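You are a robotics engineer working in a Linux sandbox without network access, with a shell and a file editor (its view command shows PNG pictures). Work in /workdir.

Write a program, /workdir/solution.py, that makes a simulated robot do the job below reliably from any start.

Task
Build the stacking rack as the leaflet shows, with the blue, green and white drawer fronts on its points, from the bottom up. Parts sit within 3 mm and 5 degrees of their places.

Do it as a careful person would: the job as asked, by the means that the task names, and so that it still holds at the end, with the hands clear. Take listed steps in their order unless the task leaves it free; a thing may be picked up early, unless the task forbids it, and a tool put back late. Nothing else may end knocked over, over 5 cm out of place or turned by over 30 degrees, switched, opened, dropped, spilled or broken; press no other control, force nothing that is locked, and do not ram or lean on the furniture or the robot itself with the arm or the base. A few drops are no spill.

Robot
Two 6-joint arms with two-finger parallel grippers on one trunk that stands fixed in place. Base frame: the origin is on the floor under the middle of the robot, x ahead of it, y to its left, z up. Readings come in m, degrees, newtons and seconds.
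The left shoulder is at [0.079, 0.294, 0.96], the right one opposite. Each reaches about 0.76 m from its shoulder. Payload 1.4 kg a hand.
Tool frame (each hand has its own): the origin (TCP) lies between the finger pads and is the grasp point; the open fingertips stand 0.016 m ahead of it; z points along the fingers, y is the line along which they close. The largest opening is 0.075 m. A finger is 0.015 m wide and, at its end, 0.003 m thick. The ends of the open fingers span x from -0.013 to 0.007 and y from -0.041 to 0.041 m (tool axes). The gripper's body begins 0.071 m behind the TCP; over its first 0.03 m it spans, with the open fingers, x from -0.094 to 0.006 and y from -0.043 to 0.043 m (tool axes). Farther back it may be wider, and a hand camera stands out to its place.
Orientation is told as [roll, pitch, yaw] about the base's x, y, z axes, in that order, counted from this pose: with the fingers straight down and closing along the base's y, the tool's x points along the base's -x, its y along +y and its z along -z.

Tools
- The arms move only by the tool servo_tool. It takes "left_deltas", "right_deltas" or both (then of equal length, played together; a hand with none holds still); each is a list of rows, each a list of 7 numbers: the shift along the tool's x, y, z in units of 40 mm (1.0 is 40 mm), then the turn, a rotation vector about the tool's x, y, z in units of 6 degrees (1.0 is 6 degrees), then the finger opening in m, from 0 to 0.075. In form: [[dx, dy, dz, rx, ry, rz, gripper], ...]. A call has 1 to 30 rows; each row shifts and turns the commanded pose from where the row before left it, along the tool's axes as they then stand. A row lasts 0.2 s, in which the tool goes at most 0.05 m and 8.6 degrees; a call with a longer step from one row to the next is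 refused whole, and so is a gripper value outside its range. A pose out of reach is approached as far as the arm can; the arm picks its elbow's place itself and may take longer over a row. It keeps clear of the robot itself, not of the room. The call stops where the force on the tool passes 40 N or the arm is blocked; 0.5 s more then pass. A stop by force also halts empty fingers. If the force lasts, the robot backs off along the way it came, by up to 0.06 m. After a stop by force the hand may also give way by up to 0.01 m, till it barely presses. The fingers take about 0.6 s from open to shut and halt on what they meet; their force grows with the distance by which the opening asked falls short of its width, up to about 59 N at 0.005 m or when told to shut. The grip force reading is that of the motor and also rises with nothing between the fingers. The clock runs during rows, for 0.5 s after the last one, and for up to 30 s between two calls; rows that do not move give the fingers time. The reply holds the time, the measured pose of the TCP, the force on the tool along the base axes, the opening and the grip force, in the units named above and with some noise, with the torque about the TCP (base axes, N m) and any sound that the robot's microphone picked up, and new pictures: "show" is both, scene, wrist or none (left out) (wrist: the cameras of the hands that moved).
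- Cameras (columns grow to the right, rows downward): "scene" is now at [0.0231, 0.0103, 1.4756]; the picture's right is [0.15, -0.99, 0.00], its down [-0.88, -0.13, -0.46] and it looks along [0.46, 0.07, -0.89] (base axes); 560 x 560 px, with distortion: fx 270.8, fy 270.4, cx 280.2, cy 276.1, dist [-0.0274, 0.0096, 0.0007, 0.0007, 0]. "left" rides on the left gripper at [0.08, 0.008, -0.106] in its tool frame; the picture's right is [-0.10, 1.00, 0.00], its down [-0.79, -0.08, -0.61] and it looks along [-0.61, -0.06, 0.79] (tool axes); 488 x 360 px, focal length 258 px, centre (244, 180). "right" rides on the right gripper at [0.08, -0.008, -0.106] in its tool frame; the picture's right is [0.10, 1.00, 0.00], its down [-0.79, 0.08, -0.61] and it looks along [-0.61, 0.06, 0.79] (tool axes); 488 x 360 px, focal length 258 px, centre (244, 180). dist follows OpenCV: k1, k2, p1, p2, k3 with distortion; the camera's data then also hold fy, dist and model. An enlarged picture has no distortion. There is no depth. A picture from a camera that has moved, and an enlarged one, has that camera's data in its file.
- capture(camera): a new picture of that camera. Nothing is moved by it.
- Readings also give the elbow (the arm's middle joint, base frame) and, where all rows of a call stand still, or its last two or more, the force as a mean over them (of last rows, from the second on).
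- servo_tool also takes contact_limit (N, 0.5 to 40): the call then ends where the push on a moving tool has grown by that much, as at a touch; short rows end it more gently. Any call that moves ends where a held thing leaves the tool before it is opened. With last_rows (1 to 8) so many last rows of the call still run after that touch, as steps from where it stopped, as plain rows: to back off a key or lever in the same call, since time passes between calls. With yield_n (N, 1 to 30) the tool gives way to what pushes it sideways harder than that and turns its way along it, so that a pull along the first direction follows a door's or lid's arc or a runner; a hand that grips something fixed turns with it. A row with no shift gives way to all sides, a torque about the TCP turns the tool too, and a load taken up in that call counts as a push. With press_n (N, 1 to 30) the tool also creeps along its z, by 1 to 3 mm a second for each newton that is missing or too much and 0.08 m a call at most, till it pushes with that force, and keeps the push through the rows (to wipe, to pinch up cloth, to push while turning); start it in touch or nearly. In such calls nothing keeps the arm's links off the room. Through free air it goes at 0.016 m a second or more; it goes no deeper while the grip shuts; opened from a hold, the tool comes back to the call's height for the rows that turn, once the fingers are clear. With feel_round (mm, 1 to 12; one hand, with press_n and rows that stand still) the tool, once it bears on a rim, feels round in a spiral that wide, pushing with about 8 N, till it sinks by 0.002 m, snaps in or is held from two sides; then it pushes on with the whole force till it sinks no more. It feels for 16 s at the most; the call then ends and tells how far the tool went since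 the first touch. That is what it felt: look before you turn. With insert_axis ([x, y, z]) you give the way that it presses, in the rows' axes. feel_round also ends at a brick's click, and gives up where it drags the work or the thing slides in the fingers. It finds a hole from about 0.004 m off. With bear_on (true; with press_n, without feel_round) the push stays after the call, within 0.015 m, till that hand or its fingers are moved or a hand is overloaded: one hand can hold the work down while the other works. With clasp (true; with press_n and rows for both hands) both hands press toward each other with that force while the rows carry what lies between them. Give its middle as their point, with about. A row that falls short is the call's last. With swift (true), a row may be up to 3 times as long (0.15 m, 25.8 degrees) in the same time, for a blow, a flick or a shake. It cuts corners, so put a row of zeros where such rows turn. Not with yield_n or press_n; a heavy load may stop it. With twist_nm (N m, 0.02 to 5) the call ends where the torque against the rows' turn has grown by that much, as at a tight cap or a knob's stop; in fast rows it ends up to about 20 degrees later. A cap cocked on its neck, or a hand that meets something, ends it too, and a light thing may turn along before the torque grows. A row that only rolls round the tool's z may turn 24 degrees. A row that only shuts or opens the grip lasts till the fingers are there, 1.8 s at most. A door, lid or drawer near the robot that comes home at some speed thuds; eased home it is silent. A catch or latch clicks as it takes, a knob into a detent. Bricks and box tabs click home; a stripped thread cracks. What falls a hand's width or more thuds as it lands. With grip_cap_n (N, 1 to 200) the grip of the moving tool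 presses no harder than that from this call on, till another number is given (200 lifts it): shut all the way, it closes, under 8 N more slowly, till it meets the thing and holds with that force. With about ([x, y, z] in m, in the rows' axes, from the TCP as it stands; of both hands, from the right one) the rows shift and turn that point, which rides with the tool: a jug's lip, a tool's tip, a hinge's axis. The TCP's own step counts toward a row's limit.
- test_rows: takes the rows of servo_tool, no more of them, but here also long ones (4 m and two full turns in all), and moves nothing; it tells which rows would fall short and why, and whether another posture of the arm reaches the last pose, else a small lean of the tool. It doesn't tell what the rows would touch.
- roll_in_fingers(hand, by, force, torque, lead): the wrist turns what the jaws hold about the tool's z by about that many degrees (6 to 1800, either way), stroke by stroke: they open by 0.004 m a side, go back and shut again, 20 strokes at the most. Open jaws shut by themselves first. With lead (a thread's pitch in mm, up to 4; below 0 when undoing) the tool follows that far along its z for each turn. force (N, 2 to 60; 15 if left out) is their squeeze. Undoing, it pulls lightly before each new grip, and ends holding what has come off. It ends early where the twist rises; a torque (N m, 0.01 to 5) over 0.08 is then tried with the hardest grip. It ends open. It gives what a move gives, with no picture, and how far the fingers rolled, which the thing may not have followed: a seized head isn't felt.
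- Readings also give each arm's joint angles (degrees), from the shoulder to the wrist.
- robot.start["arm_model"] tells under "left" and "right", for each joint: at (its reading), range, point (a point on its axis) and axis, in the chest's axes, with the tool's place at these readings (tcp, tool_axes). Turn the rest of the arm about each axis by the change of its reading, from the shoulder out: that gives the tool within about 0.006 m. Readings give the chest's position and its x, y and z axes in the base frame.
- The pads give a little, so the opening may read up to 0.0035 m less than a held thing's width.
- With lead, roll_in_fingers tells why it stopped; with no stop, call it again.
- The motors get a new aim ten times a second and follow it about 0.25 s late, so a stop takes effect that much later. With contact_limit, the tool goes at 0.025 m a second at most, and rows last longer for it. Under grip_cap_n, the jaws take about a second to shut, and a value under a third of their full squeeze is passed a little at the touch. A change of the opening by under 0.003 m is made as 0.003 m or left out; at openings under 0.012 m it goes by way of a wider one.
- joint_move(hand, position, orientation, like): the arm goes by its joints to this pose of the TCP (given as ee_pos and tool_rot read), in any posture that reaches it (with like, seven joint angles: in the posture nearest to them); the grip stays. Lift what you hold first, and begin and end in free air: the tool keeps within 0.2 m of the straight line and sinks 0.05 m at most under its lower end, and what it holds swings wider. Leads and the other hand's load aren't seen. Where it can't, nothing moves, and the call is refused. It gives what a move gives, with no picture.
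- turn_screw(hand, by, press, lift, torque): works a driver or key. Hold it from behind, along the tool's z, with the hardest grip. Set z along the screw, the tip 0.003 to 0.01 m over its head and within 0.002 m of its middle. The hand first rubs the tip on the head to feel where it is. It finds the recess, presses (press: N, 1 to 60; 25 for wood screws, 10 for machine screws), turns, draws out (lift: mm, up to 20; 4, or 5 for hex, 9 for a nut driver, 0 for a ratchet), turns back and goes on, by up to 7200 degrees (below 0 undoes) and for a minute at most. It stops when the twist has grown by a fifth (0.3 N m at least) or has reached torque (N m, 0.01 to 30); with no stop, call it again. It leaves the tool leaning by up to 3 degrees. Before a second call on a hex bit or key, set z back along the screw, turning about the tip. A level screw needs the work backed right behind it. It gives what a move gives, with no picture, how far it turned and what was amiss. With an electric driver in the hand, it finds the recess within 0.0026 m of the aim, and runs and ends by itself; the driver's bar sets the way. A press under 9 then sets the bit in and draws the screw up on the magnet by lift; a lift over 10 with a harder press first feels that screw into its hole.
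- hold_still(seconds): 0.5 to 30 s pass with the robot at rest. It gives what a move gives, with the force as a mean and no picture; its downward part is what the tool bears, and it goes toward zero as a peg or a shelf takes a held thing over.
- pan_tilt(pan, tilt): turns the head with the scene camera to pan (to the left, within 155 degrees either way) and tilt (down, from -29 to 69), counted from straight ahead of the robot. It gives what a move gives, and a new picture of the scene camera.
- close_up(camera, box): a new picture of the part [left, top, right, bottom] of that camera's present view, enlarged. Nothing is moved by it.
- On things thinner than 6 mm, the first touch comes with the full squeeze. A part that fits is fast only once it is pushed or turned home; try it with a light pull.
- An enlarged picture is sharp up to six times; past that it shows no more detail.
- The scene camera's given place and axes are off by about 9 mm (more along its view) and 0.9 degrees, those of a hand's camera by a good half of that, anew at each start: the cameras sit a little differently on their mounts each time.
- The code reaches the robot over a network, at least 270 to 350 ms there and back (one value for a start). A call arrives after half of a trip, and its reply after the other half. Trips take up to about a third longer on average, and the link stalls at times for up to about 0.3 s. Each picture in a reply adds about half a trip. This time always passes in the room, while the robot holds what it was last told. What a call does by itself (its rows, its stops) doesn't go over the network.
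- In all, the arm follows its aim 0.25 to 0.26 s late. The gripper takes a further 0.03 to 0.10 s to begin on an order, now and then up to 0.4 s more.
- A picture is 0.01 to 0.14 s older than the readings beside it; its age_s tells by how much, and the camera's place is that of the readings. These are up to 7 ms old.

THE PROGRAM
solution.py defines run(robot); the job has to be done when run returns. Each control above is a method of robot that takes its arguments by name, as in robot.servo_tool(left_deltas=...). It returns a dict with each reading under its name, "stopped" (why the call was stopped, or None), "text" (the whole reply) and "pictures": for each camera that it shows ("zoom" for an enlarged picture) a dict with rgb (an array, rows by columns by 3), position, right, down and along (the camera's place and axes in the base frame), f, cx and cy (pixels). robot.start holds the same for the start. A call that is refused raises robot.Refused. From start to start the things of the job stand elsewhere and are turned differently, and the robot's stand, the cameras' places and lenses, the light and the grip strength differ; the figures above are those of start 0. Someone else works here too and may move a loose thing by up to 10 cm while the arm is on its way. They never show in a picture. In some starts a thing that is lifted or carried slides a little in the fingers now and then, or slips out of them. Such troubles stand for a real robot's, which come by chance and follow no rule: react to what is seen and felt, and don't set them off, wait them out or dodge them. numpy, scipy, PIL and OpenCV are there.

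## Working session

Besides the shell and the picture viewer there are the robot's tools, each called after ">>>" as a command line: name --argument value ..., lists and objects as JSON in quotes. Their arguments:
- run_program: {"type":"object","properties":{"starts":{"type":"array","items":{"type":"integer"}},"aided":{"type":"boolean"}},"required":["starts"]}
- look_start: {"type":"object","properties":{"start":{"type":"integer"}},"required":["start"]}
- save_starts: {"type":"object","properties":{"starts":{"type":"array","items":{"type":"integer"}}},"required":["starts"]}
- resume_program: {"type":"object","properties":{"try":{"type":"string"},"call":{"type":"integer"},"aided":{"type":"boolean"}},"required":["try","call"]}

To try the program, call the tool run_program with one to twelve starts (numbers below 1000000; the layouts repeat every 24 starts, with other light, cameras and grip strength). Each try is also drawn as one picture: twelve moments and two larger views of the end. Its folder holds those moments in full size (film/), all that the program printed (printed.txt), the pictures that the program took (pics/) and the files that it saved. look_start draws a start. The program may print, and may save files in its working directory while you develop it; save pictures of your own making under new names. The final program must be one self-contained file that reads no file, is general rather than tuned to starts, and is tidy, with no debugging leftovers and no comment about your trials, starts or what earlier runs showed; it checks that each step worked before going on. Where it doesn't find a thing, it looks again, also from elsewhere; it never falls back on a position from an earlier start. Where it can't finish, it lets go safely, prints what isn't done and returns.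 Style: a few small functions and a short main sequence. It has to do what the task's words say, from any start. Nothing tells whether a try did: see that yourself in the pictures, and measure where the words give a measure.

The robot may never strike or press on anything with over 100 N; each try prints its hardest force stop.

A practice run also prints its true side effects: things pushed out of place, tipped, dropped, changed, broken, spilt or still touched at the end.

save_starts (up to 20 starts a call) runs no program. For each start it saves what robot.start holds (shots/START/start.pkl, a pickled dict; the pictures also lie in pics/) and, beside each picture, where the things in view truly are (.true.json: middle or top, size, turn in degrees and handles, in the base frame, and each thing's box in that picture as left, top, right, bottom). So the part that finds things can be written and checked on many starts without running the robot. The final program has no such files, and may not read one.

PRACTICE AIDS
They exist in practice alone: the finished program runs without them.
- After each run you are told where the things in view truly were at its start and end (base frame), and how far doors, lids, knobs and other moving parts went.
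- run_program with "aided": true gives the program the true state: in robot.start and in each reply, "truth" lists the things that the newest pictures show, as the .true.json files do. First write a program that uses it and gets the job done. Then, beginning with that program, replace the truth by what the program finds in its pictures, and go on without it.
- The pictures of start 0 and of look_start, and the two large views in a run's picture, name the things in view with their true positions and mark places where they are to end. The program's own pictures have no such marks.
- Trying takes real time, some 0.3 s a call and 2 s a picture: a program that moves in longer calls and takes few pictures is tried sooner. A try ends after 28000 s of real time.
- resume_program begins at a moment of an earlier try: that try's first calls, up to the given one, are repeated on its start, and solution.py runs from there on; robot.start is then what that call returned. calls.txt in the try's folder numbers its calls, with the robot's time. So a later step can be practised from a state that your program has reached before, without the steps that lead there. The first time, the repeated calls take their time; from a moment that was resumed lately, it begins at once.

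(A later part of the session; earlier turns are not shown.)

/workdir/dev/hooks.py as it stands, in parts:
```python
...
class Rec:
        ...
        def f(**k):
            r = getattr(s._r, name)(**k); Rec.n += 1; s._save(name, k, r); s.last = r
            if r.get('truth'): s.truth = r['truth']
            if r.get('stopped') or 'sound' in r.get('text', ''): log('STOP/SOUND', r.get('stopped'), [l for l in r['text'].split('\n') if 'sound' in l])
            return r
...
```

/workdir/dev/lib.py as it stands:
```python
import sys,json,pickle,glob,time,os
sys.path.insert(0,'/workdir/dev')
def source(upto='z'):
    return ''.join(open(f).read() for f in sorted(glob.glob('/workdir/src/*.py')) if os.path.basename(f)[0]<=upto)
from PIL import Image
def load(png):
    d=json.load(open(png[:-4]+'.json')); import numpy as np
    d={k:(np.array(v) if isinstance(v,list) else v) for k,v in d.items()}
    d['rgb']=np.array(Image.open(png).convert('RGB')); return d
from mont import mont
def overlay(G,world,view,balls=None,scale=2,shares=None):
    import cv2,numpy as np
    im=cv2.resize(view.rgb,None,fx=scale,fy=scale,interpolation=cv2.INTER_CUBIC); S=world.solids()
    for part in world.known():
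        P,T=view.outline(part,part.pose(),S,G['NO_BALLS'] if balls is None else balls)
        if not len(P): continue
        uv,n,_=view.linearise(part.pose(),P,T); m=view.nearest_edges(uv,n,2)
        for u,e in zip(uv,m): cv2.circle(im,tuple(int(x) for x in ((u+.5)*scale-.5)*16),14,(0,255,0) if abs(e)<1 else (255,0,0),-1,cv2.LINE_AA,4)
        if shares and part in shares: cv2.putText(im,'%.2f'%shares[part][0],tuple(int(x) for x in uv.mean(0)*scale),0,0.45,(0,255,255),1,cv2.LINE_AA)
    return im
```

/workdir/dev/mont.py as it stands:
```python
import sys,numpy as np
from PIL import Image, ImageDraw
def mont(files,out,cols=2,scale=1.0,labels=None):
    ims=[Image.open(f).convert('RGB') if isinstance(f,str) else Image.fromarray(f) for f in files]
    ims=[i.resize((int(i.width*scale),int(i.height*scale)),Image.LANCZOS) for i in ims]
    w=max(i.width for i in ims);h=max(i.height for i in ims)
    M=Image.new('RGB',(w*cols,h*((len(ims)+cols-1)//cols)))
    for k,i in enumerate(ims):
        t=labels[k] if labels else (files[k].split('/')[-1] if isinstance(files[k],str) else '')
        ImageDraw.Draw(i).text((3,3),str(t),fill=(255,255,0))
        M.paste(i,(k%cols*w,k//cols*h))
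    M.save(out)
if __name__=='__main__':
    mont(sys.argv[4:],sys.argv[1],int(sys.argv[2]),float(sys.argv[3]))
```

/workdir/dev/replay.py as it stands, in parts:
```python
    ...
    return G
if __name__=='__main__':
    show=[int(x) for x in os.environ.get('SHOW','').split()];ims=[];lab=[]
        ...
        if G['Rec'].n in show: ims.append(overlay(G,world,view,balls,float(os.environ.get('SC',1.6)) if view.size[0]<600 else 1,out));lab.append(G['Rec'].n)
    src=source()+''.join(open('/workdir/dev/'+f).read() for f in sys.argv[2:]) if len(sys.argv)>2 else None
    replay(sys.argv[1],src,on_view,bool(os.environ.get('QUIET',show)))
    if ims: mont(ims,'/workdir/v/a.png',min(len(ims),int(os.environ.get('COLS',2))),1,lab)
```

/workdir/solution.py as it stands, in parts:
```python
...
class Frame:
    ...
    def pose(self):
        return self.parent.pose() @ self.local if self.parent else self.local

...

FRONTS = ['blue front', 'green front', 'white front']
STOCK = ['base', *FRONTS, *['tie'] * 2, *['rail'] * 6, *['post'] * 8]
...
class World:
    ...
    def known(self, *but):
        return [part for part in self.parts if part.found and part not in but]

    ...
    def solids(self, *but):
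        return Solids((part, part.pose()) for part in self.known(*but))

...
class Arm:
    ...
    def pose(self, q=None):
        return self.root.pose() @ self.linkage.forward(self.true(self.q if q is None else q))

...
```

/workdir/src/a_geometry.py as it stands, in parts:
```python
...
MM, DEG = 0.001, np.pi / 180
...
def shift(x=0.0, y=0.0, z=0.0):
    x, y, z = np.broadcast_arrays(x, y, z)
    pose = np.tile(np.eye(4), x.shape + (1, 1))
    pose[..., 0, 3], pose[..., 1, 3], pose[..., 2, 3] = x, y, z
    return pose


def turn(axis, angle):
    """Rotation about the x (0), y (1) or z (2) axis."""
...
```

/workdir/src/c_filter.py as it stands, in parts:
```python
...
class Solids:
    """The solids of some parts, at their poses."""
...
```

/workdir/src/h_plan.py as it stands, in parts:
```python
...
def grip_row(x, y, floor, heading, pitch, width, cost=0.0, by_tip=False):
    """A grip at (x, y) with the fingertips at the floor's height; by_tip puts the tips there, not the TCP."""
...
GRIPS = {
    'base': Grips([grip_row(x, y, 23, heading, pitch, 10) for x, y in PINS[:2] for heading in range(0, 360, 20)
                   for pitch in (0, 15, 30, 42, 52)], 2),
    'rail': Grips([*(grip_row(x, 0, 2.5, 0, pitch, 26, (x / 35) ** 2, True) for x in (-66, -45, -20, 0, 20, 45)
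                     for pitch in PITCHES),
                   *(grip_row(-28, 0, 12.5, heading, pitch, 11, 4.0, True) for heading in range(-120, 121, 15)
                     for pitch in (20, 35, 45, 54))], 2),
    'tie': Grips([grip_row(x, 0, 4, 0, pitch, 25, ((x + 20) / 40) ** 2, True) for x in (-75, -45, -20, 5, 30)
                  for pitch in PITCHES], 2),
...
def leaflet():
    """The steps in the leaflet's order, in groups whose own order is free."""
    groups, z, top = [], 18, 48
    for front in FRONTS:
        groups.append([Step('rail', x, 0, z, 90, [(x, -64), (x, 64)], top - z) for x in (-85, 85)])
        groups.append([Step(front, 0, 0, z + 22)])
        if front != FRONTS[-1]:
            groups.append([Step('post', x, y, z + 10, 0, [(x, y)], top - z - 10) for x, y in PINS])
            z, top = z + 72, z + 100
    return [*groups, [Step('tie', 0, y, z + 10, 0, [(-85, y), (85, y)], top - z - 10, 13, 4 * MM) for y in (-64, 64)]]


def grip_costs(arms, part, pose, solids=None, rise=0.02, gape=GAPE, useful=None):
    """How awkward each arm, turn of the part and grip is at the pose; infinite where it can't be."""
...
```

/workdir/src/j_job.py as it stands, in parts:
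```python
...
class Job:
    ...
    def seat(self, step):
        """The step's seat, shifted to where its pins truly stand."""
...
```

>>> run_program --starts '[72,73,74,75,76,77,78,79,80,81,82,83]' --aided true

```text
start 72: the program ran to its end; ended at 70 s after 20 calls; force stops 0; side effects: none; picture: runs/014_start72/film.png
truly, at the start (base frame, m): rack base middle [0.588, 0.299, 0.764], turned -93.0 degrees; pointed rail middle [0.446, 0.032, 0.751], turned 77.0 degrees; pointed rail middle [0.564, -0.056, 0.751], turned -94.0 degrees; blue slab front middle [0.524, 0.576, 0.761], turned -86.0 degrees; rack post middle [0.37, -0.079, 0.785], turned -122.0 degrees; rack post middle [0.426, -0.055, 0.785], turned -61.0 degrees; rack post middle [0.517, -0.158, 0.785], turned -93.0 degrees; rack post middle [0.627, -0.151, 0.785], turned -101.0 degrees; pointed rail middle [0.486, 0.101, 0.751], turned -90.0 degrees; pointed rail middle [0.446, -0.306, 0.751], turned 77.0 degrees; green slab front middle [0.655, 0.57, 0.761], turned -85.0 degrees; rack post middle [0.404, -0.132, 0.785], turned -107.0 degrees; rack post middle [0.465, -0.166, 0.785], turned -115.0 degrees; rack post middle [0.507, -0.206, 0.785], turned -89.0 degrees; rack post middle [0.653, -0.212, 0.785], turned -54.0 degrees; pointed rail middle [0.765, 0.176, 0.751], turned 44.0 degrees
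truly, at the end (base frame, m): rack base middle [0.588, 0.299, 0.764], turned -93.0 degrees; pointed rail middle [0.446, 0.032, 0.751], turned 77.0 degrees; pointed rail middle [0.564, -0.056, 0.751], turned -94.0 degrees; rack post middle [0.37, -0.079, 0.785], turned -122.0 degrees; rack post middle [0.426, -0.055, 0.785], turned -61.0 degrees; rack post middle [0.517, -0.158, 0.785], turned -93.0 degrees; rack post middle [0.627, -0.151, 0.785], turned -101.0 degrees; pointed rail middle [0.486, 0.101, 0.751], turned -90.0 degrees; pointed rail middle [0.446, -0.306, 0.751], turned 77.0 degrees; green slab front middle [0.655, 0.57, 0.761], turned -85.0 degrees; rack post middle [0.404, -0.132, 0.785], turned -107.0 degrees; rack post middle [0.465, -0.166, 0.785], turned -115.0 degrees; rack post middle [0.507, -0.206, 0.785], turned -89.0 degrees; rack post middle [0.653, -0.212, 0.785], turned -54.0 degrees; pointed rail middle [0.765, 0.176, 0.751], turned 44.0 degrees; pointed rail middle [0.651, 0.058, 0.751], turned -1.0 degrees
missing [] table 0.7375

start 73: the program ran to its end; ended at 72 s after 20 calls; force stops 0; side effects: none; picture: runs/014_start73/film.png
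truly, at the start (base frame, m): rack base middle [0.511, 0.203, 0.764], turned -97.0 degrees; pointed rail middle [0.293, -0.057, 0.751], turned 139.0 degrees; pointed rail middle [0.404, -0.068, 0.751], turned -3.0 degrees; blue slab front middle [0.429, 0.494, 0.761], turned -91.0 degrees; rack post middle [0.303, -0.165, 0.785], turned -85.0 degrees; rack post middle [0.386, -0.187, 0.785], turned -84.0 degrees; rack post middle [0.559, -0.199, 0.785], turned -91.0 degrees; rack post middle [0.475, -0.213, 0.785], turned -57.0 degrees; pointed rail middle [0.522, -0.346, 0.751], turned 36.0 degrees; pointed rail middle [0.473, -0.036, 0.751], turned -2.0 degrees; green slab front middle [0.579, 0.534, 0.761], turned -91.0 degrees; rack post middle [0.259, -0.22, 0.785], turned -106.0 degrees; rack post middle [0.314, -0.286, 0.785], turned -72.0 degrees; rack post middle [0.373, -0.289, 0.785], turned -110.0 degrees; rack post middle [0.4, -0.242, 0.785], turned -75.0 degrees; pointed rail middle [0.531, -0.071, 0.751], turned 175.0 degrees
truly, at the end (base frame, m): rack base middle [0.511, 0.203, 0.764], turned -97.0 degrees; pointed rail middle [0.293, -0.057, 0.751], turned 139.0 degrees; pointed rail middle [0.404, -0.068, 0.751], turned -3.0 degrees; blue slab front middle [0.429, 0.494, 0.761], turned -91.0 degrees; rack post middle [0.303, -0.165, 0.785], turned -85.0 degrees; rack post middle [0.386, -0.187, 0.785], turned -84.0 degrees; rack post middle [0.559, -0.199, 0.785], turned -91.0 degrees; rack post middle [0.475, -0.213, 0.785], turned -57.0 degrees; pointed rail middle [0.522, -0.346, 0.751], turned 36.0 degrees; pointed rail middle [0.473, -0.036, 0.751], turned -2.0 degrees; green slab front middle [0.579, 0.534, 0.761], turned -91.0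 degrees; rack post middle [0.259, -0.22, 0.785], turned -106.0 degrees; rack post middle [0.314, -0.286, 0.785], turned -72.0 degrees; rack post middle [0.373, -0.289, 0.785], turned -110.0 degrees; rack post middle [0.4, -0.242, 0.785], turned -75.0 degrees; pointed rail middle [0.531, -0.071, 0.751], turned 175.0 degrees
missing [] table 0.7396

start 74: the program ran to its end; ended at 69 s after 20 calls; force stops 0; side effects: none; picture: runs/014_start74/film.png
truly, at the start (base frame, m): rack base middle [0.51, 0.265, 0.764], turned -91.0 degrees; pointed rail middle [0.337, -0.011, 0.751], turned -1.0 degrees; pointed rail middle [0.441, 0.049, 0.751], turned 13.0 degrees; blue slab front middle [0.472, 0.554, 0.761], turned -89.0 degrees; rack post middle [0.451, -0.067, 0.785], turned -107.0 degrees; rack post middle [0.376, -0.139, 0.785], turned -107.0 degrees; rack post middle [0.46, -0.132, 0.785], turned -86.0 degrees; rack post middle [0.602, -0.062, 0.785], turned -119.0 degrees; pointed rail middle [0.702, 0.044, 0.751], turned -6.0 degrees; pointed rail middle [0.503, 0.033, 0.751], turned 2.0 degrees; green slab front middle [0.623, 0.575, 0.761], turned -86.0 degrees; rack post middle [0.297, -0.127, 0.785], turned -103.0 degrees; rack post middle [0.426, -0.243, 0.785], turned -69.0 degrees; rack post middle [0.626, -0.135, 0.785], turned -101.0 degrees; rack post middle [0.536, -0.208, 0.785], turned -67.0 degrees; pointed rail middle [0.613, 0.054, 0.751], turned -1.0 degrees
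truly, at the end (base frame, m): rack base middle [0.51, 0.265, 0.764], turned -91.0 degrees; pointed rail middle [0.337, -0.011, 0.751], turned -1.0 degrees; pointed rail middle [0.441, 0.049, 0.751], turned 13.0 degrees; blue slab front middle [0.472, 0.554, 0.761], turned -89.0 degrees; rack post middle [0.451, -0.067, 0.785], turned -107.0 degrees; rack post middle [0.376, -0.139, 0.785], turned -107.0 degrees; rack post middle [0.46, -0.132, 0.785], turned -86.0 degrees; rack post middle [0.602, -0.062, 0.785], turned -119.0 degrees; pointed rail middle [0.702, 0.044, 0.751], turned -6.0 degrees; pointed rail middle [0.503, 0.033, 0.751], turned 2.0 degrees; green slab front middle [0.623, 0.575, 0.761], turned -86.0 degrees; rack post middle [0.297, -0.127, 0.785], turned -103.0 degrees; rack post middle [0.426, -0.243, 0.785], turned -69.0 degrees; rack post middle [0.626, -0.135, 0.785], turned -101.0 degrees; rack post middle [0.536, -0.208, 0.785], turned -67.0 degrees; pointed rail middle [0.613, 0.054, 0.751], turned -1.0 degrees
missing [] table 0.7381

start 75: the program ran to its end; ended at 69 s after 20 calls; force stops 0; side effects: none; picture: runs/014_start75/film.png
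truly, at the start (base frame, m): rack base middle [0.495, 0.3, 0.764], turned -90.0 degrees; pointed rail middle [0.356, 0.051, 0.751], turned 19.0 degrees; pointed rail middle [0.286, -0.004, 0.751], turned 1.0 degrees; blue slab front middle [0.479, 0.636, 0.761], turned -87.0 degrees; rack post middle [0.344, -0.107, 0.785], turned -118.0 degrees; rack post middle [0.446, -0.108, 0.785], turned -99.0 degrees; rack post middle [0.509, -0.094, 0.785], turned -107.0 degrees; rack post middle [0.558, -0.102, 0.785], turned -77.0 degrees; pointed rail middle [0.457, 0.013, 0.751], turned 156.0 degrees; pointed rail middle [0.75, 0.241, 0.751], turned -112.0 degrees; green slab front middle [0.62, 0.657, 0.761], turned -101.0 degrees; rack post middle [0.35, -0.172, 0.785], turned -80.0 degrees; rack post middle [0.491, -0.198, 0.785], turned -86.0 degrees; rack post middle [0.618, -0.15, 0.785], turned -67.0 degrees; rack post middle [0.569, -0.163, 0.785], turned -77.0 degrees; pointed rail middle [0.549, 0.037, 0.751], turned 169.0 degrees
truly, at the end (base frame, m): rack base middle [0.495, 0.3, 0.764], turned -90.0 degrees; pointed rail middle [0.356, 0.051, 0.751], turned 19.0 degrees; pointed rail middle [0.286, -0.004, 0.751], turned 1.0 degrees; rack post middle [0.344, -0.107, 0.785], turned -118.0 degrees; rack post middle [0.446, -0.108, 0.785], turned -99.0 degrees; rack post middle [0.509, -0.094, 0.785], turned -107.0 degrees; rack post middle [0.558, -0.102, 0.785], turned -77.0 degrees; pointed rail middle [0.457, 0.013, 0.751], turned 156.0 degrees; pointed rail middle [0.75, 0.241, 0.751], turned -112.0 degrees; green slab front middle [0.62, 0.657, 0.761], turned -101.0 degrees; rack post middle [0.35, -0.172, 0.785], turned -80.0 degrees; rack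 post middle [0.491, -0.198, 0.785], turned -86.0 degrees; rack post middle [0.618, -0.15, 0.785], turned -67.0 degrees; rack post middle [0.569, -0.163, 0.785], turned -77.0 degrees; pointed rail middle [0.549, 0.037, 0.751], turned 169.0 degrees; pointed rail middle [0.614, 0.017, 0.751], turned -178.0 degrees
missing [] table 0.7352

start 76: the program ran to its end; ended at 71 s after 20 calls; force stops 0; side effects: none; picture: runs/014_start76/film.png
truly, at the start (base frame, m): rack base middle [0.57, 0.265, 0.764], turned 2.0 degrees; pointed rail middle [0.325, 0.021, 0.751], turned 6.0 degrees; pointed rail middle [0.396, 0.04, 0.751], turned 1.0 degrees; blue slab front middle [0.472, 0.659, 0.761], turned -87.0 degrees; rack post middle [0.339, -0.092, 0.785], turned -86.0 degrees; rack post middle [0.407, -0.104, 0.785], turned -94.0 degrees; rack post middle [0.544, 0.013, 0.785], turned -88.0 degrees; rack post middle [0.59, 0.027, 0.785], turned -115.0 degrees; pointed rail middle [0.452, -0.004, 0.751], turned -2.0 degrees; pointed rail middle [0.5, 0.018, 0.751], turned -2.0 degrees; green slab front middle [0.615, 0.641, 0.761], turned -74.0 degrees; rack post middle [0.364, -0.19, 0.785], turned -90.0 degrees; rack post middle [0.41, -0.195, 0.785], turned -115.0 degrees; rack post middle [0.537, -0.095, 0.785], turned -100.0 degrees; rack post middle [0.496, -0.166, 0.785], turned -94.0 degrees; pointed rail middle [0.739, 0.093, 0.751], turned -130.0 degrees
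truly, at the end (base frame, m): rack base middle [0.57, 0.265, 0.764], turned 2.0 degrees; pointed rail middle [0.325, 0.021, 0.751], turned 6.0 degrees; pointed rail middle [0.396, 0.04, 0.751], turned 1.0 degrees; rack post middle [0.339, -0.092, 0.785], turned -86.0 degrees; rack post middle [0.407, -0.104, 0.785], turned -94.0 degrees; rack post middle [0.544, 0.013, 0.785], turned -88.0 degrees; rack post middle [0.59, 0.027, 0.785], turned -115.0 degrees; pointed rail middle [0.452, -0.004, 0.751], turned -2.0 degrees; pointed rail middle [0.5, 0.018, 0.751], turned -2.0 degrees; green slab front middle [0.615, 0.641, 0.761], turned -74.0 degrees; rack post middle [0.364, -0.19, 0.785], turned -90.0 degrees; rack post middle [0.41, -0.195, 0.785], turned -115.0 degrees; rack post middle [0.537, -0.095, 0.785], turned -100.0 degrees; rack post middle [0.496, -0.166, 0.785], turned -94.0 degrees; pointed rail middle [0.739, 0.093, 0.751], turned -130.0 degrees; pointed rail middle [0.688, -0.074, 0.751], turned -8.0 degrees
missing [] table 0.7377

start 77: the program ran to its end; ended at 70 s after 20 calls; force stops 0; side effects: none; picture: runs/014_start77/film.png
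truly, at the start (base frame, m): rack base middle [0.502, 0.299, 0.764], turned -92.0 degrees; pointed rail middle [0.316, 0.012, 0.751], turned 18.0 degrees; pointed rail middle [0.398, 0.024, 0.751], turned -4.0 degrees; blue slab front middle [0.492, 0.664, 0.761], turned -102.0 degrees; rack post middle [0.349, -0.108, 0.785], turned -88.0 degrees; rack post middle [0.481, -0.046, 0.785], turned -100.0 degrees; rack post middle [0.43, -0.092, 0.785], turned -75.0 degrees; rack post middle [0.549, -0.1, 0.785], turned -105.0 degrees; pointed rail middle [0.549, 0.082, 0.751], turned 29.0 degrees; pointed rail middle [0.352, -0.157, 0.751], turned 84.0 degrees; green slab front middle [0.642, 0.654, 0.761], turned -85.0 degrees; rack post middle [0.412, -0.208, 0.785], turned -87.0 degrees; rack post middle [0.487, -0.208, 0.785], turned -86.0 degrees; rack post middle [0.494, -0.118, 0.785], turned -58.0 degrees; rack post middle [0.573, -0.148, 0.785], turned -115.0 degrees; pointed rail middle [0.761, 0.082, 0.751], turned -65.0 degrees
truly, at the end (base frame, m): rack base middle [0.502, 0.299, 0.764], turned -92.0 degrees; pointed rail middle [0.316, 0.012, 0.751], turned 18.0 degrees; pointed rail middle [0.398, 0.024, 0.751], turned -4.0 degrees; blue slab front middle [0.492, 0.664, 0.761], turned -102.0 degrees; rack post middle [0.349, -0.108, 0.785], turned -88.0 degrees; rack post middle [0.481, -0.046, 0.785], turned -100.0 degrees; rack post middle [0.43, -0.092, 0.785], turned -75.0 degrees; rack post middle [0.549, -0.1, 0.785], turned -105.0 degrees; pointed rail middle [0.549, 0.082, 0.751], turned 29.0 degrees; pointed rail middle [0.352, -0.157, 0.751], turned 84.0 degrees; green slab front middle [0.642, 0.654, 0.761], turned -85.0 degrees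; rack post middle [0.412, -0.208, 0.785], turned -87.0 degrees; rack post middle [0.487, -0.208, 0.785], turned -86.0 degrees; rack post middle [0.494, -0.118, 0.785], turned -58.0 degrees; rack post middle [0.573, -0.148, 0.785], turned -115.0 degrees; pointed rail middle [0.761, 0.082, 0.751], turned -65.0 degrees
missing [] table 0.736

start 78: the program ran to its end; ended at 71 s after 20 calls; force stops 0; side effects: none; picture: runs/014_start78/film.png
truly, at the start (base frame, m): rack base middle [0.547, 0.224, 0.764], turned -89.0 degrees; pointed rail middle [0.362, 0.011, 0.751], turned -9.0 degrees; pointed rail middle [0.397, -0.354, 0.751], turned 127.0 degrees; blue slab front middle [0.513, 0.502, 0.761], turned -90.0 degrees; rack post middle [0.366, -0.168, 0.785], turned -110.0 degrees; rack post middle [0.551, -0.073, 0.785], turned -117.0 degrees; rack post middle [0.629, -0.059, 0.785], turned -122.0 degrees; rack post middle [0.717, -0.099, 0.785], turned -56.0 degrees; pointed rail middle [0.456, -0.027, 0.751], turned 27.0 degrees; pointed rail middle [0.673, 0.19, 0.751], turned -174.0 degrees; green slab front middle [0.635, 0.485, 0.761], turned -82.0 degrees; rack post middle [0.341, -0.256, 0.785], turned -92.0 degrees; rack post middle [0.483, -0.254, 0.785], turned -104.0 degrees; rack post middle [0.536, -0.207, 0.785], turned -102.0 degrees; rack post middle [0.742, -0.221, 0.785], turned -80.0 degrees; pointed rail middle [0.639, 0.008, 0.751], turned -77.0 degrees
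truly, at the end (base frame, m): rack base middle [0.547, 0.224, 0.764], turned -89.0 degrees; pointed rail middle [0.362, 0.011, 0.751], turned -9.0 degrees; pointed rail middle [0.397, -0.354, 0.751], turned 127.0 degrees; blue slab front middle [0.513, 0.502, 0.761], turned -90.0 degrees; rack post middle [0.366, -0.168, 0.785], turned -110.0 degrees; rack post middle [0.551, -0.073, 0.785], turned -117.0 degrees; rack post middle [0.629, -0.059, 0.785], turned -122.0 degrees; rack post middle [0.717, -0.099, 0.785], turned -56.0 degrees; pointed rail middle [0.456, -0.027, 0.751], turned 27.0 degrees; pointed rail middle [0.673, 0.19, 0.751], turned -174.0 degrees; green slab front middle [0.635, 0.485, 0.761], turned -82.0 degrees; rack post middle [0.341, -0.256, 0.785], turned -92.0 degrees; rack post middle [0.483, -0.254, 0.785], turned -104.0 degrees; rack post middle [0.536, -0.207, 0.785], turned -102.0 degrees; rack post middle [0.742, -0.221, 0.785], turned -80.0 degrees; pointed rail middle [0.639, 0.008, 0.751], turned -77.0 degrees
missing [] table 0.7377

start 79: the program ran to its end; ended at 69 s after 20 calls; force stops 0; side effects: none; picture: runs/014_start79/film.png
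truly, at the start (base frame, m): rack base middle [0.498, 0.26, 0.764], turned 88.0 degrees; pointed rail middle [0.313, 0.093, 0.751], turned -5.0 degrees; pointed rail middle [0.375, 0.05, 0.751], turned 2.0 degrees; blue slab front middle [0.472, 0.613, 0.761], turned -91.0 degrees; rack post middle [0.325, -0.106, 0.785], turned -80.0 degrees; rack post middle [0.371, -0.072, 0.785], turned -82.0 degrees; rack post middle [0.482, -0.099, 0.785], turned -104.0 degrees; rack post middle [0.524, -0.096, 0.785], turned -80.0 degrees; pointed rail middle [0.442, 0.04, 0.751], turned 0.0 degrees; pointed rail middle [0.477, -0.228, 0.751], turned 97.0 degrees; green slab front middle [0.591, 0.658, 0.761], turned -89.0 degrees; rack post middle [0.38, -0.15, 0.785], turned -98.0 degrees; rack post middle [0.316, -0.174, 0.785], turned -101.0 degrees; rack post middle [0.593, -0.072, 0.785], turned -103.0 degrees; rack post middle [0.502, -0.161, 0.785], turned -106.0 degrees; pointed rail middle [0.554, 0.059, 0.751], turned -116.0 degrees
truly, at the end (base frame, m): rack base middle [0.498, 0.26, 0.764], turned 88.0 degrees; pointed rail middle [0.313, 0.093, 0.751], turned -5.0 degrees; pointed rail middle [0.375, 0.05, 0.751], turned 2.0 degrees; blue slab front middle [0.472, 0.613, 0.761], turned -91.0 degrees; rack post middle [0.325, -0.106, 0.785], turned -80.0 degrees; rack post middle [0.371, -0.072, 0.785], turned -82.0 degrees; rack post middle [0.482, -0.099, 0.785], turned -104.0 degrees; rack post middle [0.524, -0.096, 0.785], turned -80.0 degrees; pointed rail middle [0.442, 0.04, 0.751], turned 0.0 degrees; pointed rail middle [0.477, -0.228, 0.751], turned 97.0 degrees; green slab front middle [0.591, 0.658, 0.761], turned -89.0 degrees; rack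 post middle [0.38, -0.15, 0.785], turned -98.0 degrees; rack post middle [0.316, -0.174, 0.785], turned -101.0 degrees; rack post middle [0.593, -0.072, 0.785], turned -103.0 degrees; rack post middle [0.502, -0.161, 0.785], turned -106.0 degrees; pointed rail middle [0.554, 0.059, 0.751], turned -116.0 degrees
missing [] table 0.733

start 80: the program ran to its end; ended at 69 s after 20 calls; force stops 0; side effects: none; picture: runs/014_start80/film.png
truly, at the start (base frame, m): rack base middle [0.738, 0.089, 0.764], turned -3.0 degrees; pointed rail middle [0.402, -0.417, 0.751], turned 78.0 degrees; pointed rail middle [0.387, -0.118, 0.751], turned 0.0 degrees; blue slab front middle [0.472, 0.465, 0.761], turned -90.0 degrees; rack post middle [0.333, -0.243, 0.785], turned -114.0 degrees; rack post middle [0.337, -0.162, 0.785], turned -97.0 degrees; rack post middle [0.439, -0.24, 0.785], turned -88.0 degrees; rack post middle [0.498, -0.203, 0.785], turned -71.0 degrees; pointed rail middle [0.487, -0.082, 0.751], turned 7.0 degrees; pointed rail middle [0.523, 0.143, 0.751], turned 173.0 degrees; green slab front middle [0.598, 0.482, 0.761], turned 100.0 degrees; rack post middle [0.373, -0.321, 0.785], turned -86.0 degrees; rack post middle [0.296, -0.289, 0.785], turned -90.0 degrees; rack post middle [0.539, -0.195, 0.785], turned -85.0 degrees; rack post middle [0.544, -0.351, 0.785], turned -76.0 degrees; pointed rail middle [0.785, -0.159, 0.751], turned 49.0 degrees
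truly, at the end (base frame, m): rack base middle [0.738, 0.089, 0.764], turned -3.0 degrees; pointed rail middle [0.402, -0.417, 0.751], turned 78.0 degrees; pointed rail middle [0.387, -0.118, 0.751], turned 0.0 degrees; blue slab front middle [0.472, 0.465, 0.761], turned -90.0 degrees; rack post middle [0.333, -0.243, 0.785], turned -114.0 degrees; rack post middle [0.337, -0.162, 0.785], turned -97.0 degrees; rack post middle [0.439, -0.24, 0.785], turned -88.0 degrees; rack post middle [0.498, -0.203, 0.785], turned -71.0 degrees; pointed rail middle [0.487, -0.082, 0.751], turned 7.0 degrees; pointed rail middle [0.523, 0.143, 0.751], turned 173.0 degrees; green slab front middle [0.598, 0.482, 0.761], turned 100.0 degrees; rack post middle [0.373, -0.321, 0.785], turned -86.0 degrees; rack post middle [0.296, -0.289, 0.785], turned -90.0 degrees; rack post middle [0.539, -0.195, 0.785], turned -85.0 degrees; rack post middle [0.544, -0.351, 0.785], turned -76.0 degrees; pointed rail middle [0.785, -0.159, 0.751], turned 49.0 degrees
missing [] table 0.7358

start 81: the program ran to its end; ended at 70 s after 20 calls; force stops 0; side effects: none; picture: runs/014_start81/film.png
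truly, at the start (base frame, m): rack base middle [0.519, 0.113, 0.764], turned -81.0 degrees; pointed rail middle [0.3, -0.081, 0.751], turned 3.0 degrees; pointed rail middle [0.365, -0.046, 0.751], turned 8.0 degrees; blue slab front middle [0.465, 0.417, 0.761], turned -91.0 degrees; rack post middle [0.371, -0.256, 0.785], turned -119.0 degrees; rack post middle [0.415, -0.236, 0.785], turned -79.0 degrees; rack post middle [0.5, -0.143, 0.785], turned -86.0 degrees; rack post middle [0.63, -0.194, 0.785], turned -80.0 degrees; pointed rail middle [0.43, -0.117, 0.751], turned -4.0 degrees; pointed rail middle [0.759, 0.069, 0.751], turned 142.0 degrees; green slab front middle [0.614, 0.417, 0.761], turned -106.0 degrees; rack post middle [0.317, -0.244, 0.785], turned -127.0 degrees; rack post middle [0.469, -0.23, 0.785], turned -114.0 degrees; rack post middle [0.543, -0.226, 0.785], turned -74.0 degrees; rack post middle [0.513, -0.291, 0.785], turned -91.0 degrees; pointed rail middle [0.63, -0.096, 0.751], turned 89.0 degrees
truly, at the end (base frame, m): rack base middle [0.519, 0.113, 0.764], turned -81.0 degrees; pointed rail middle [0.3, -0.081, 0.751], turned 3.0 degrees; pointed rail middle [0.365, -0.046, 0.751], turned 8.0 degrees; blue slab front middle [0.465, 0.417, 0.761], turned -91.0 degrees; rack post middle [0.371, -0.256, 0.785], turned -119.0 degrees; rack post middle [0.415, -0.236, 0.785], turned -79.0 degrees; rack post middle [0.5, -0.143, 0.785], turned -86.0 degrees; rack post middle [0.63, -0.194, 0.785], turned -80.0 degrees; pointed rail middle [0.43, -0.117, 0.751], turned -4.0 degrees; pointed rail middle [0.759, 0.069, 0.751], turned 142.0 degrees; green slab front middle [0.614, 0.417, 0.761], turned -106.0 degrees; rack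 post middle [0.317, -0.244, 0.785], turned -127.0 degrees; rack post middle [0.469, -0.23, 0.785], turned -114.0 degrees; rack post middle [0.543, -0.226, 0.785], turned -74.0 degrees; rack post middle [0.513, -0.291, 0.785], turned -91.0 degrees; pointed rail middle [0.63, -0.096, 0.751], turned 89.0 degrees
missing [] table 0.7354

start 82: the program ran to its end; ended at 70 s after 20 calls; force stops 0; side effects: none; picture: runs/014_start82/film.png
truly, at the start (base frame, m): rack base middle [0.508, 0.174, 0.764], turned -85.0 degrees; pointed rail middle [0.307, -0.048, 0.751], turned 179.0 degrees; pointed rail middle [0.484, -0.426, 0.751], turned -102.0 degrees; blue slab front middle [0.477, 0.497, 0.761], turned -87.0 degrees; rack post middle [0.322, -0.236, 0.785], turned -106.0 degrees; rack post middle [0.393, -0.145, 0.785], turned -54.0 degrees; rack post middle [0.57, -0.193, 0.785], turned -92.0 degrees; rack post middle [0.491, -0.236, 0.785], turned -102.0 degrees; pointed rail middle [0.442, -0.11, 0.751], turned 0.0 degrees; pointed rail middle [0.777, -0.149, 0.751], turned -158.0 degrees; green slab front middle [0.595, 0.493, 0.761], turned -90.0 degrees; rack post middle [0.324, -0.294, 0.785], turned -84.0 degrees; rack post middle [0.517, -0.189, 0.785], turned -73.0 degrees; rack post middle [0.436, -0.268, 0.785], turned -88.0 degrees; rack post middle [0.628, -0.205, 0.785], turned -103.0 degrees; pointed rail middle [0.534, -0.057, 0.751], turned -150.0 degrees
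truly, at the end (base frame, m): rack base middle [0.508, 0.174, 0.764], turned -85.0 degrees; pointed rail middle [0.307, -0.048, 0.751], turned 179.0 degrees; pointed rail middle [0.484, -0.426, 0.751], turned -102.0 degrees; blue slab front middle [0.477, 0.497, 0.761], turned -87.0 degrees; rack post middle [0.322, -0.236, 0.785], turned -106.0 degrees; rack post middle [0.393, -0.145, 0.785], turned -54.0 degrees; rack post middle [0.57, -0.193, 0.785], turned -92.0 degrees; rack post middle [0.491, -0.236, 0.785], turned -102.0 degrees; pointed rail middle [0.442, -0.11, 0.751], turned 0.0 degrees; pointed rail middle [0.777, -0.149, 0.751], turned -158.0 degrees; green slab front middle [0.595, 0.493, 0.761], turned -90.0 degrees; rack post middle [0.324, -0.294, 0.785], turned -84.0 degrees; rack post middle [0.517, -0.189, 0.785], turned -73.0 degrees; rack post middle [0.436, -0.268, 0.785], turned -88.0 degrees; rack post middle [0.628, -0.205, 0.785], turned -103.0 degrees; pointed rail middle [0.534, -0.057, 0.751], turned -150.0 degrees
missing [] table 0.7361

start 83: the program ran to its end; ended at 72 s after 20 calls; force stops 0; side effects: none; picture: runs/014_start83/film.png
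truly, at the start (base frame, m): rack base middle [0.494, 0.189, 0.764], turned 119.0 degrees; pointed rail middle [0.273, -0.015, 0.751], turned -171.0 degrees; pointed rail middle [0.334, -0.06, 0.751], turned 0.0 degrees; blue slab front middle [0.425, 0.543, 0.761], turned -88.0 degrees; rack post middle [0.266, -0.181, 0.785], turned -59.0 degrees; rack post middle [0.377, -0.084, 0.785], turned -83.0 degrees; rack post middle [0.441, -0.101, 0.785], turned -119.0 degrees; rack post middle [0.454, -0.211, 0.785], turned -110.0 degrees; pointed rail middle [0.576, -0.077, 0.751], turned 64.0 degrees; pointed rail middle [0.44, -0.364, 0.751], turned 117.0 degrees; green slab front middle [0.558, 0.475, 0.761], turned -81.0 degrees; rack post middle [0.266, -0.124, 0.785], turned -91.0 degrees; rack post middle [0.358, -0.257, 0.785], turned -68.0 degrees; rack post middle [0.538, -0.19, 0.785], turned -74.0 degrees; rack post middle [0.512, -0.247, 0.785], turned -62.0 degrees; pointed rail middle [0.662, -0.22, 0.751], turned -23.0 degrees
truly, at the end (base frame, m): rack base middle [0.494, 0.189, 0.764], turned 119.0 degrees; pointed rail middle [0.273, -0.015, 0.751], turned -171.0 degrees; pointed rail middle [0.334, -0.06, 0.751], turned 0.0 degrees; blue slab front middle [0.425, 0.543, 0.761], turned -88.0 degrees; rack post middle [0.266, -0.181, 0.785], turned -59.0 degrees; rack post middle [0.377, -0.084, 0.785], turned -83.0 degrees; rack post middle [0.441, -0.101, 0.785], turned -119.0 degrees; rack post middle [0.454, -0.211, 0.785], turned -110.0 degrees; pointed rail middle [0.576, -0.077, 0.751], turned 64.0 degrees; pointed rail middle [0.44, -0.364, 0.751], turned 117.0 degrees; green slab front middle [0.558, 0.475, 0.761], turned -81.0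 degrees; rack post middle [0.266, -0.124, 0.785], turned -91.0 degrees; rack post middle [0.358, -0.257, 0.785], turned -68.0 degrees; rack post middle [0.538, -0.19, 0.785], turned -74.0 degrees; rack post middle [0.512, -0.247, 0.785], turned -62.0 degrees; pointed rail middle [0.662, -0.22, 0.751], turned -23.0 degrees
missing ['post'] table 0.7365
```

```bash
cd /workdir/dev && ls ../runs/014_start72 ../runs/014_start72/snap 2>&1 | tr '\n' ' '; cat > off.py <<'E'
from lib import *
import numpy as np, cv2
def env(*extra):
    G={'REPLAY':True}; exec(compile(source()+open('/workdir/dev/hooks.py').read()+''.join(open('/workdir/dev/'+f).read() for f in extra),'solution.py','exec'),G); return G
def layout(G,i):
    return G['restore'](sorted(glob.glob(f'/workdir/runs/014_start{72+i}/**/00*.pkl',recursive=True))[0])
COL={'base':(200,170,110),'blue front':(40,70,160),'green front':(90,160,100),'white front':(170,170,170),'tie':(220,50,40),'rail':(220,140,0),'post':(60,60,60)}
def draw(G,w,extra=(),S=420,circles=(0.49,0.69)):
    H,W=int(0.9*S),int(1.55*S); f=lambda p:np.c_[(0.9-p[...,1]).ravel()*S,(1.0-p[...,0]).ravel()*S].round().astype(np.int32)
    v,u=np.mgrid[:H,:W]; c=G['cells'](np.dstack([1.0-v/S,0.9-u/S])); im=np.full((H,W,3),215,np.uint8); im[w.inland[c]>0]=255; im[w.leeway[c]<=0]=(150,120,200)
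    for y in(-.3,.3):
        for r in circles: cv2.circle(im,tuple(f(np.array([[.06,y]]))[0].tolist()),int(r*S),(150,200,255) if y>0 else (255,190,190),1,cv2.LINE_AA)
    for p,T,fill in [(p,p.pose(),1) for p in w.known()]+[(p,T,0) for p,T in extra]:
        s=p.solids[0]; hx,hy=s[3]+s[6],s[4]+s[6]; P=f(G['apply'](T,np.array([[hx,hy,s[2]],[-hx,hy,s[2]],[-hx,-hy,s[2]],[hx,-hy,s[2]]])))
        if fill: cv2.fillPoly(im,[P],COL[p.name],cv2.LINE_AA); cv2.putText(im,str(p.slot.start//6-1),tuple((P.mean(0)+[4,-4]).astype(int).tolist()),0,0.35,(0,0,0),1,cv2.LINE_AA)
        else: cv2.polylines(im,[P],True,COL[p.name],1,cv2.LINE_AA)
    return im
if __name__=='__main__':
    G=env(); mont([draw(G,layout(G,i).world) for i in range(12)],'/workdir/v/a.png',3,1,list(range(12)))
E
python3 off.py
```

```text
../runs/014_start72: calls.pkl calls.txt dev.log film film.png pics printed.txt snap solution.py  ../runs/014_start72/snap: 0020.pkl 
```

View /workdir/v/a.png

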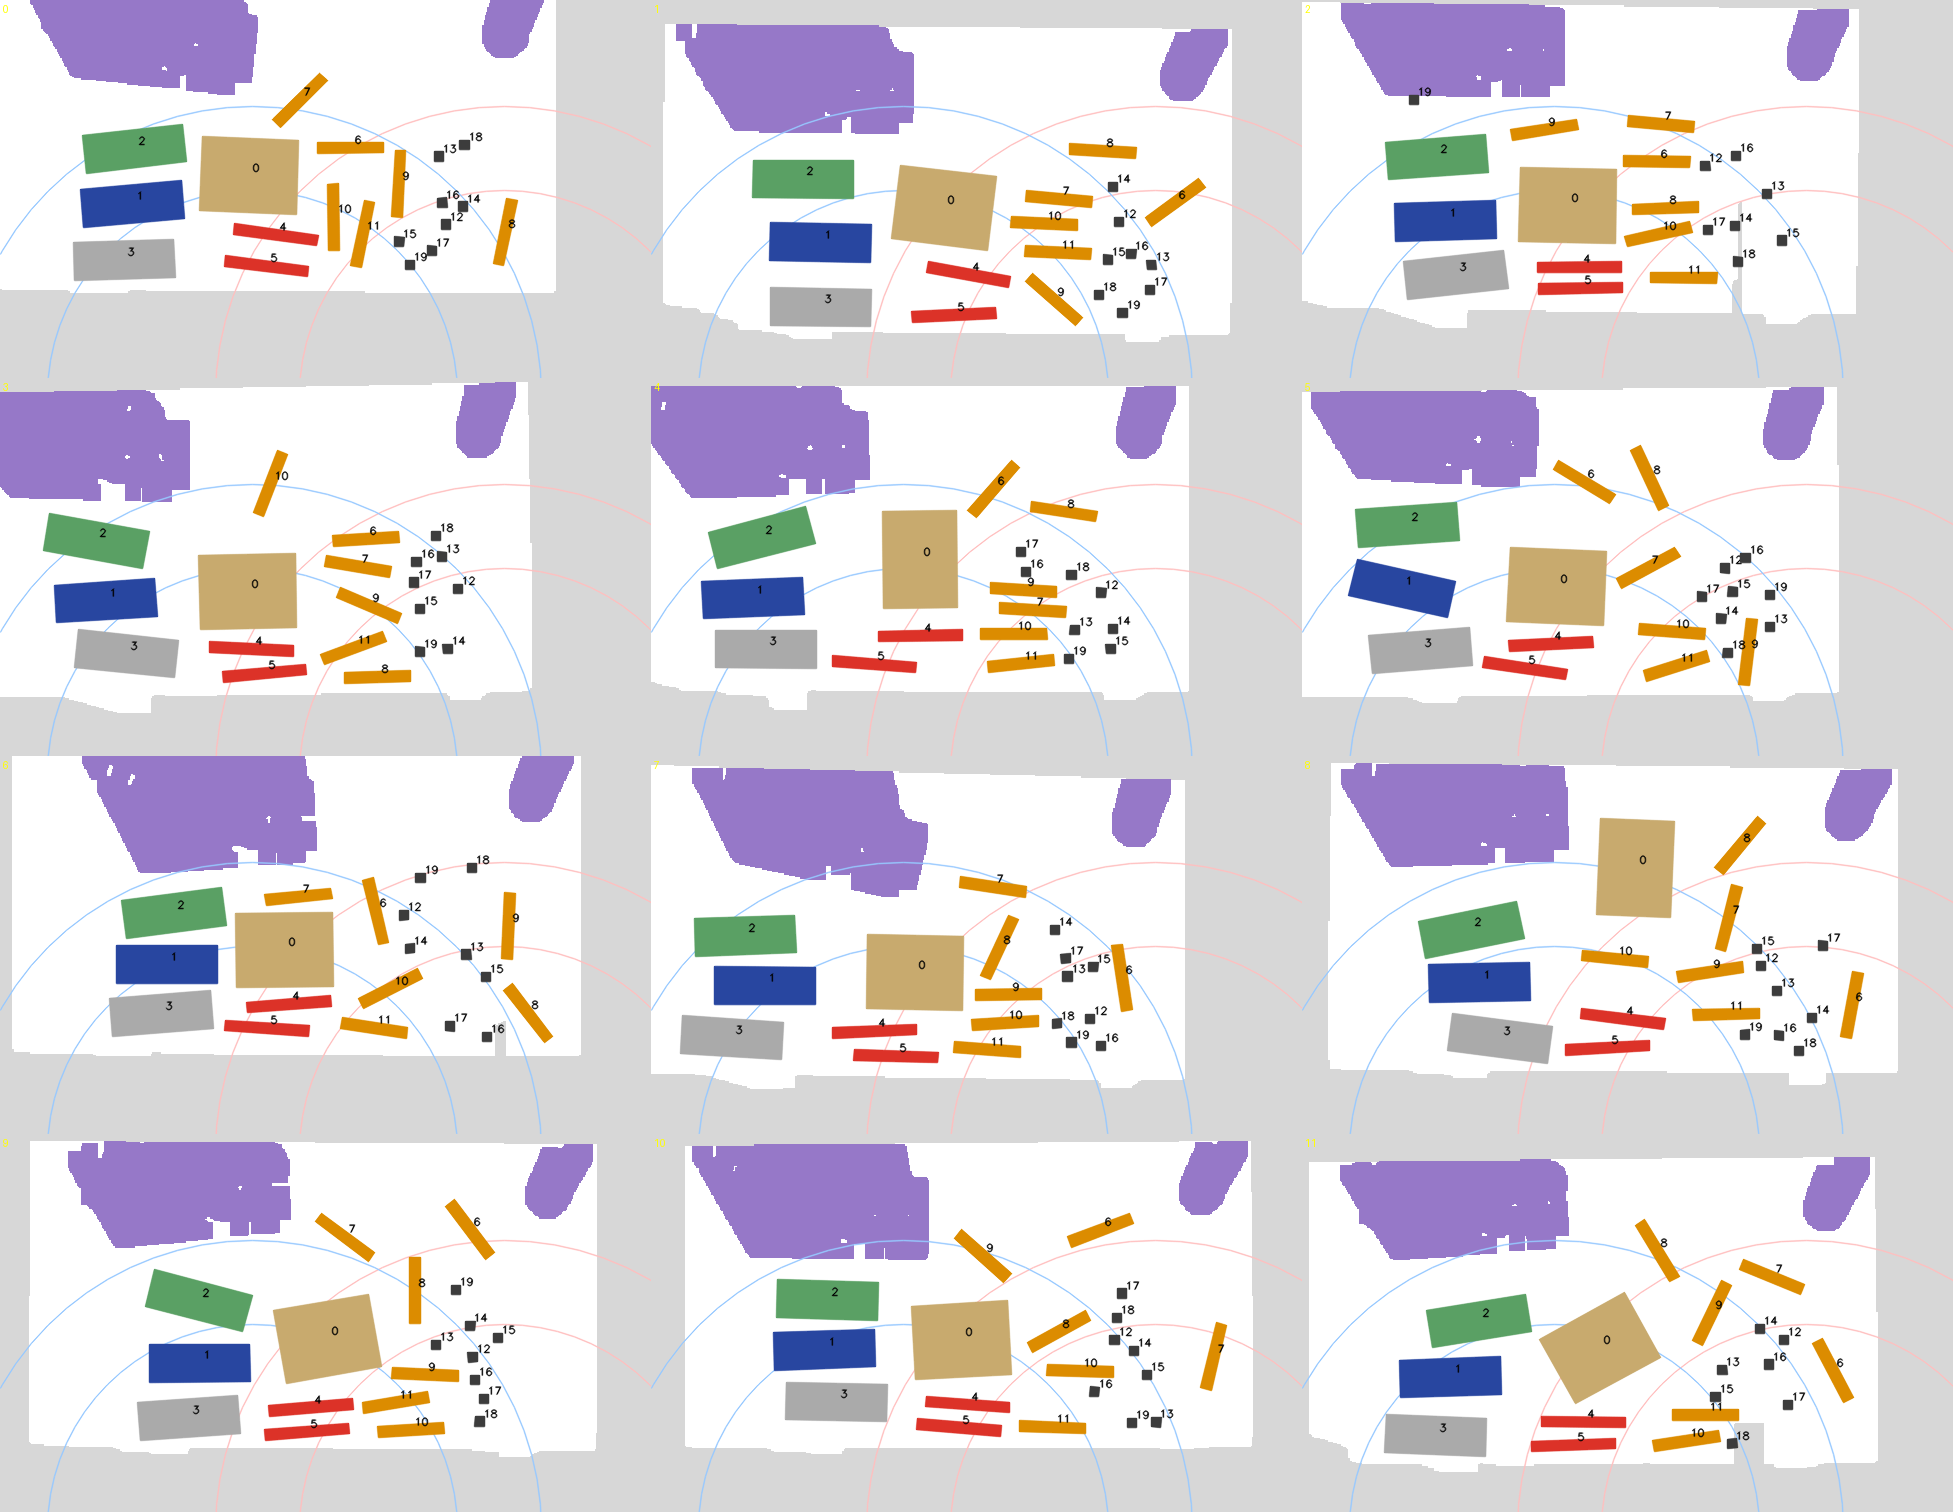

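```bash
cd /workdir/dev && python3 - <<'E'
p='/workdir/src/h_plan.py';s=open(p).read()
s=s.replace("[], 18, 48","[], 20, 48").replace("z + 10","z + 12").replace("top - z - 10","top - z - 12").replace("z + 72, z + 100","z + 74, z + 102")
s=s.replace("grip_row(x, 0, 4, 0, pitch, 25","grip_row(x, 0, 6, 0, pitch, 25")
open(p,'w').write(s)
E
cat > site.py <<'E'
from off import *
G=env(); globals().update({k:v for k,v in G.items() if not k.startswith('__')})
job=layout(G,1); w=job.world; w.leeway[:]=1; arm=job.arms[0]; arm.offset.value[:]=0
steps=[s for g in leaflet() for s in g]; P={p.name:p for p in w.parts}
for name,idx in (('tie',(17,18)),('rail3',(14,15)),('post2',(10,11,12,13)),('white',(16,))):
  print(name, 'rows r; cols heading of long axis from radial 0..90')
  for r in np.arange(0.28,0.58,0.03):
    row=[]
    for h in range(0,91,15):
        T=shift(0.06+r,0.3,0.74)@turn(2,h*DEG); worst=0
        for i in idx:
            s=steps[i]; S=Solids([(w.base,T)]+[(P[o.name],T@o.seat) for o in steps[:max(idx)+1] if o is not s])
            c=grip_costs([arm],P[s.name],T@s.seat@shift(z=s.drop+(0.012 if name=='tie' else 0)),S,s.depth+0.014-s.drop-(0.012 if name=='tie' else 0),s.gape)+GRIPS[P[s.name].kind].costs
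            worst=max(worst,c.min())
        row.append(worst)
    print('%.2f'%r,np.array(row).round(1))
E
mv site.py sites.py; time python3 sites.py
```

```text
tie rows r; cols heading of long axis from radial 0..90
0.28 [0.2 0.2 0.2 0.2 0.3 0.4 0.6]
0.31 [0.2 0.2 0.2 0.2 0.3 0.5 0.8]
0.34 [0.2 0.2 0.2 0.2 0.3 0.7 1.2]
0.37 [0.2 0.2 0.2 0.2 0.4 1.2 3.6]
0.40 [0.2 0.2 0.2 0.2 0.4 1.6 inf]
0.43 [0.2 0.2 0.2 0.3 0.5 inf inf]
0.46 [0.2 0.2 0.2 0.3 0.7 inf inf]
0.49 [0.2 0.2 0.3 0.4 1.  inf inf]
0.52 [0.2 0.3 0.4 0.6 inf inf inf]
0.55 [0.3 0.3 0.5 0.8 inf inf inf]
rail3 rows r; cols heading of long axis from radial 0..90
0.28 [0.5 0.3 0.2 0.1 0.1 0.1 0.1]
0.31 [0.8 0.5 0.2 0.1 0.1 0.1 0.1]
0.34 [3.5 0.8 0.3 0.1 0.1 0.1 0.1]
0.37 [4.2 1.4 0.3 0.2 0.1 0.1 0.1]
0.40 [4.3 3.1 0.4 0.2 0.1 0.1 0.1]
0.43 [4.3 4.3 0.6 0.2 0.2 0.1 0.1]
0.46 [4.3 4.3 0.8 0.4 0.2 0.1 0.1]
0.49 [4.4 4.4 4.3 0.5 0.3 0.2 0.1]
0.52 [4.5 4.5 4.5 0.7 0.4 0.3 0.2]
0.55 [4.9 4.8 4.6 4.5 0.6 0.4 0.2]
post2 rows r; cols heading of long axis from radial 0..90
0.28 [0.1 0.1 0.1 0.1 0.1 0.1 0.1]
0.31 [0.1 0.1 0.1 0.1 0.1 0.1 0.1]
0.34 [0.1 0.1 0.1 0.1 0.1 0.1 0.1]
0.37 [0.1 0.1 0.1 0.1 0.1 0.1 0.1]
0.40 [0.1 0.1 0.1 0.1 0.1 0.1 0.1]
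0.43 [0.2 0.2 0.2 0.2 0.1 0.1 0.1]
0.46 [0.2 0.2 0.2 0.2 0.2 0.2 0.1]
0.49 [0.3 0.4 0.4 0.4 0.3 0.3 0.2]
0.52 [0.4 0.5 0.5 0.5 0.5 0.4 0.4]
0.55 [0.6 0.8 0.9 0.7 0.7 0.5 0.5]
white rows r; cols heading of long axis from radial 0..90
0.28 [0.1 0.1 0.1 0.1 0.1 0.1 0.1]
0.31 [0.1 0.1 0.1 0.1 0.1 0.1 0.1]
0.34 [0.1 0.1 0.1 0.1 0.1 0.1 0.1]
0.37 [0.1 0.1 0.1 0.1 0.1 0.1 0.1]
0.40 [0.1 0.1 0.1 0.1 0.1 0.1 0.1]
0.43 [0.1 0.1 0.1 0.1 0.1 0.1 0.1]
0.46 [0.1 0.1 0.1 0.1 0.1 0.1 0.1]
0.49 [0.1 0.1 0.1 0.1 0.1 0.1 0.1]
0.52 [0.2 0.2 0.2 0.2 0.2 0.2 0.2]
0.55 [0.2 0.2 0.2 0.2 0.2 0.2 0.2]
real	0m7.220s
user	0m6.973s
sys	0m0.143s
```

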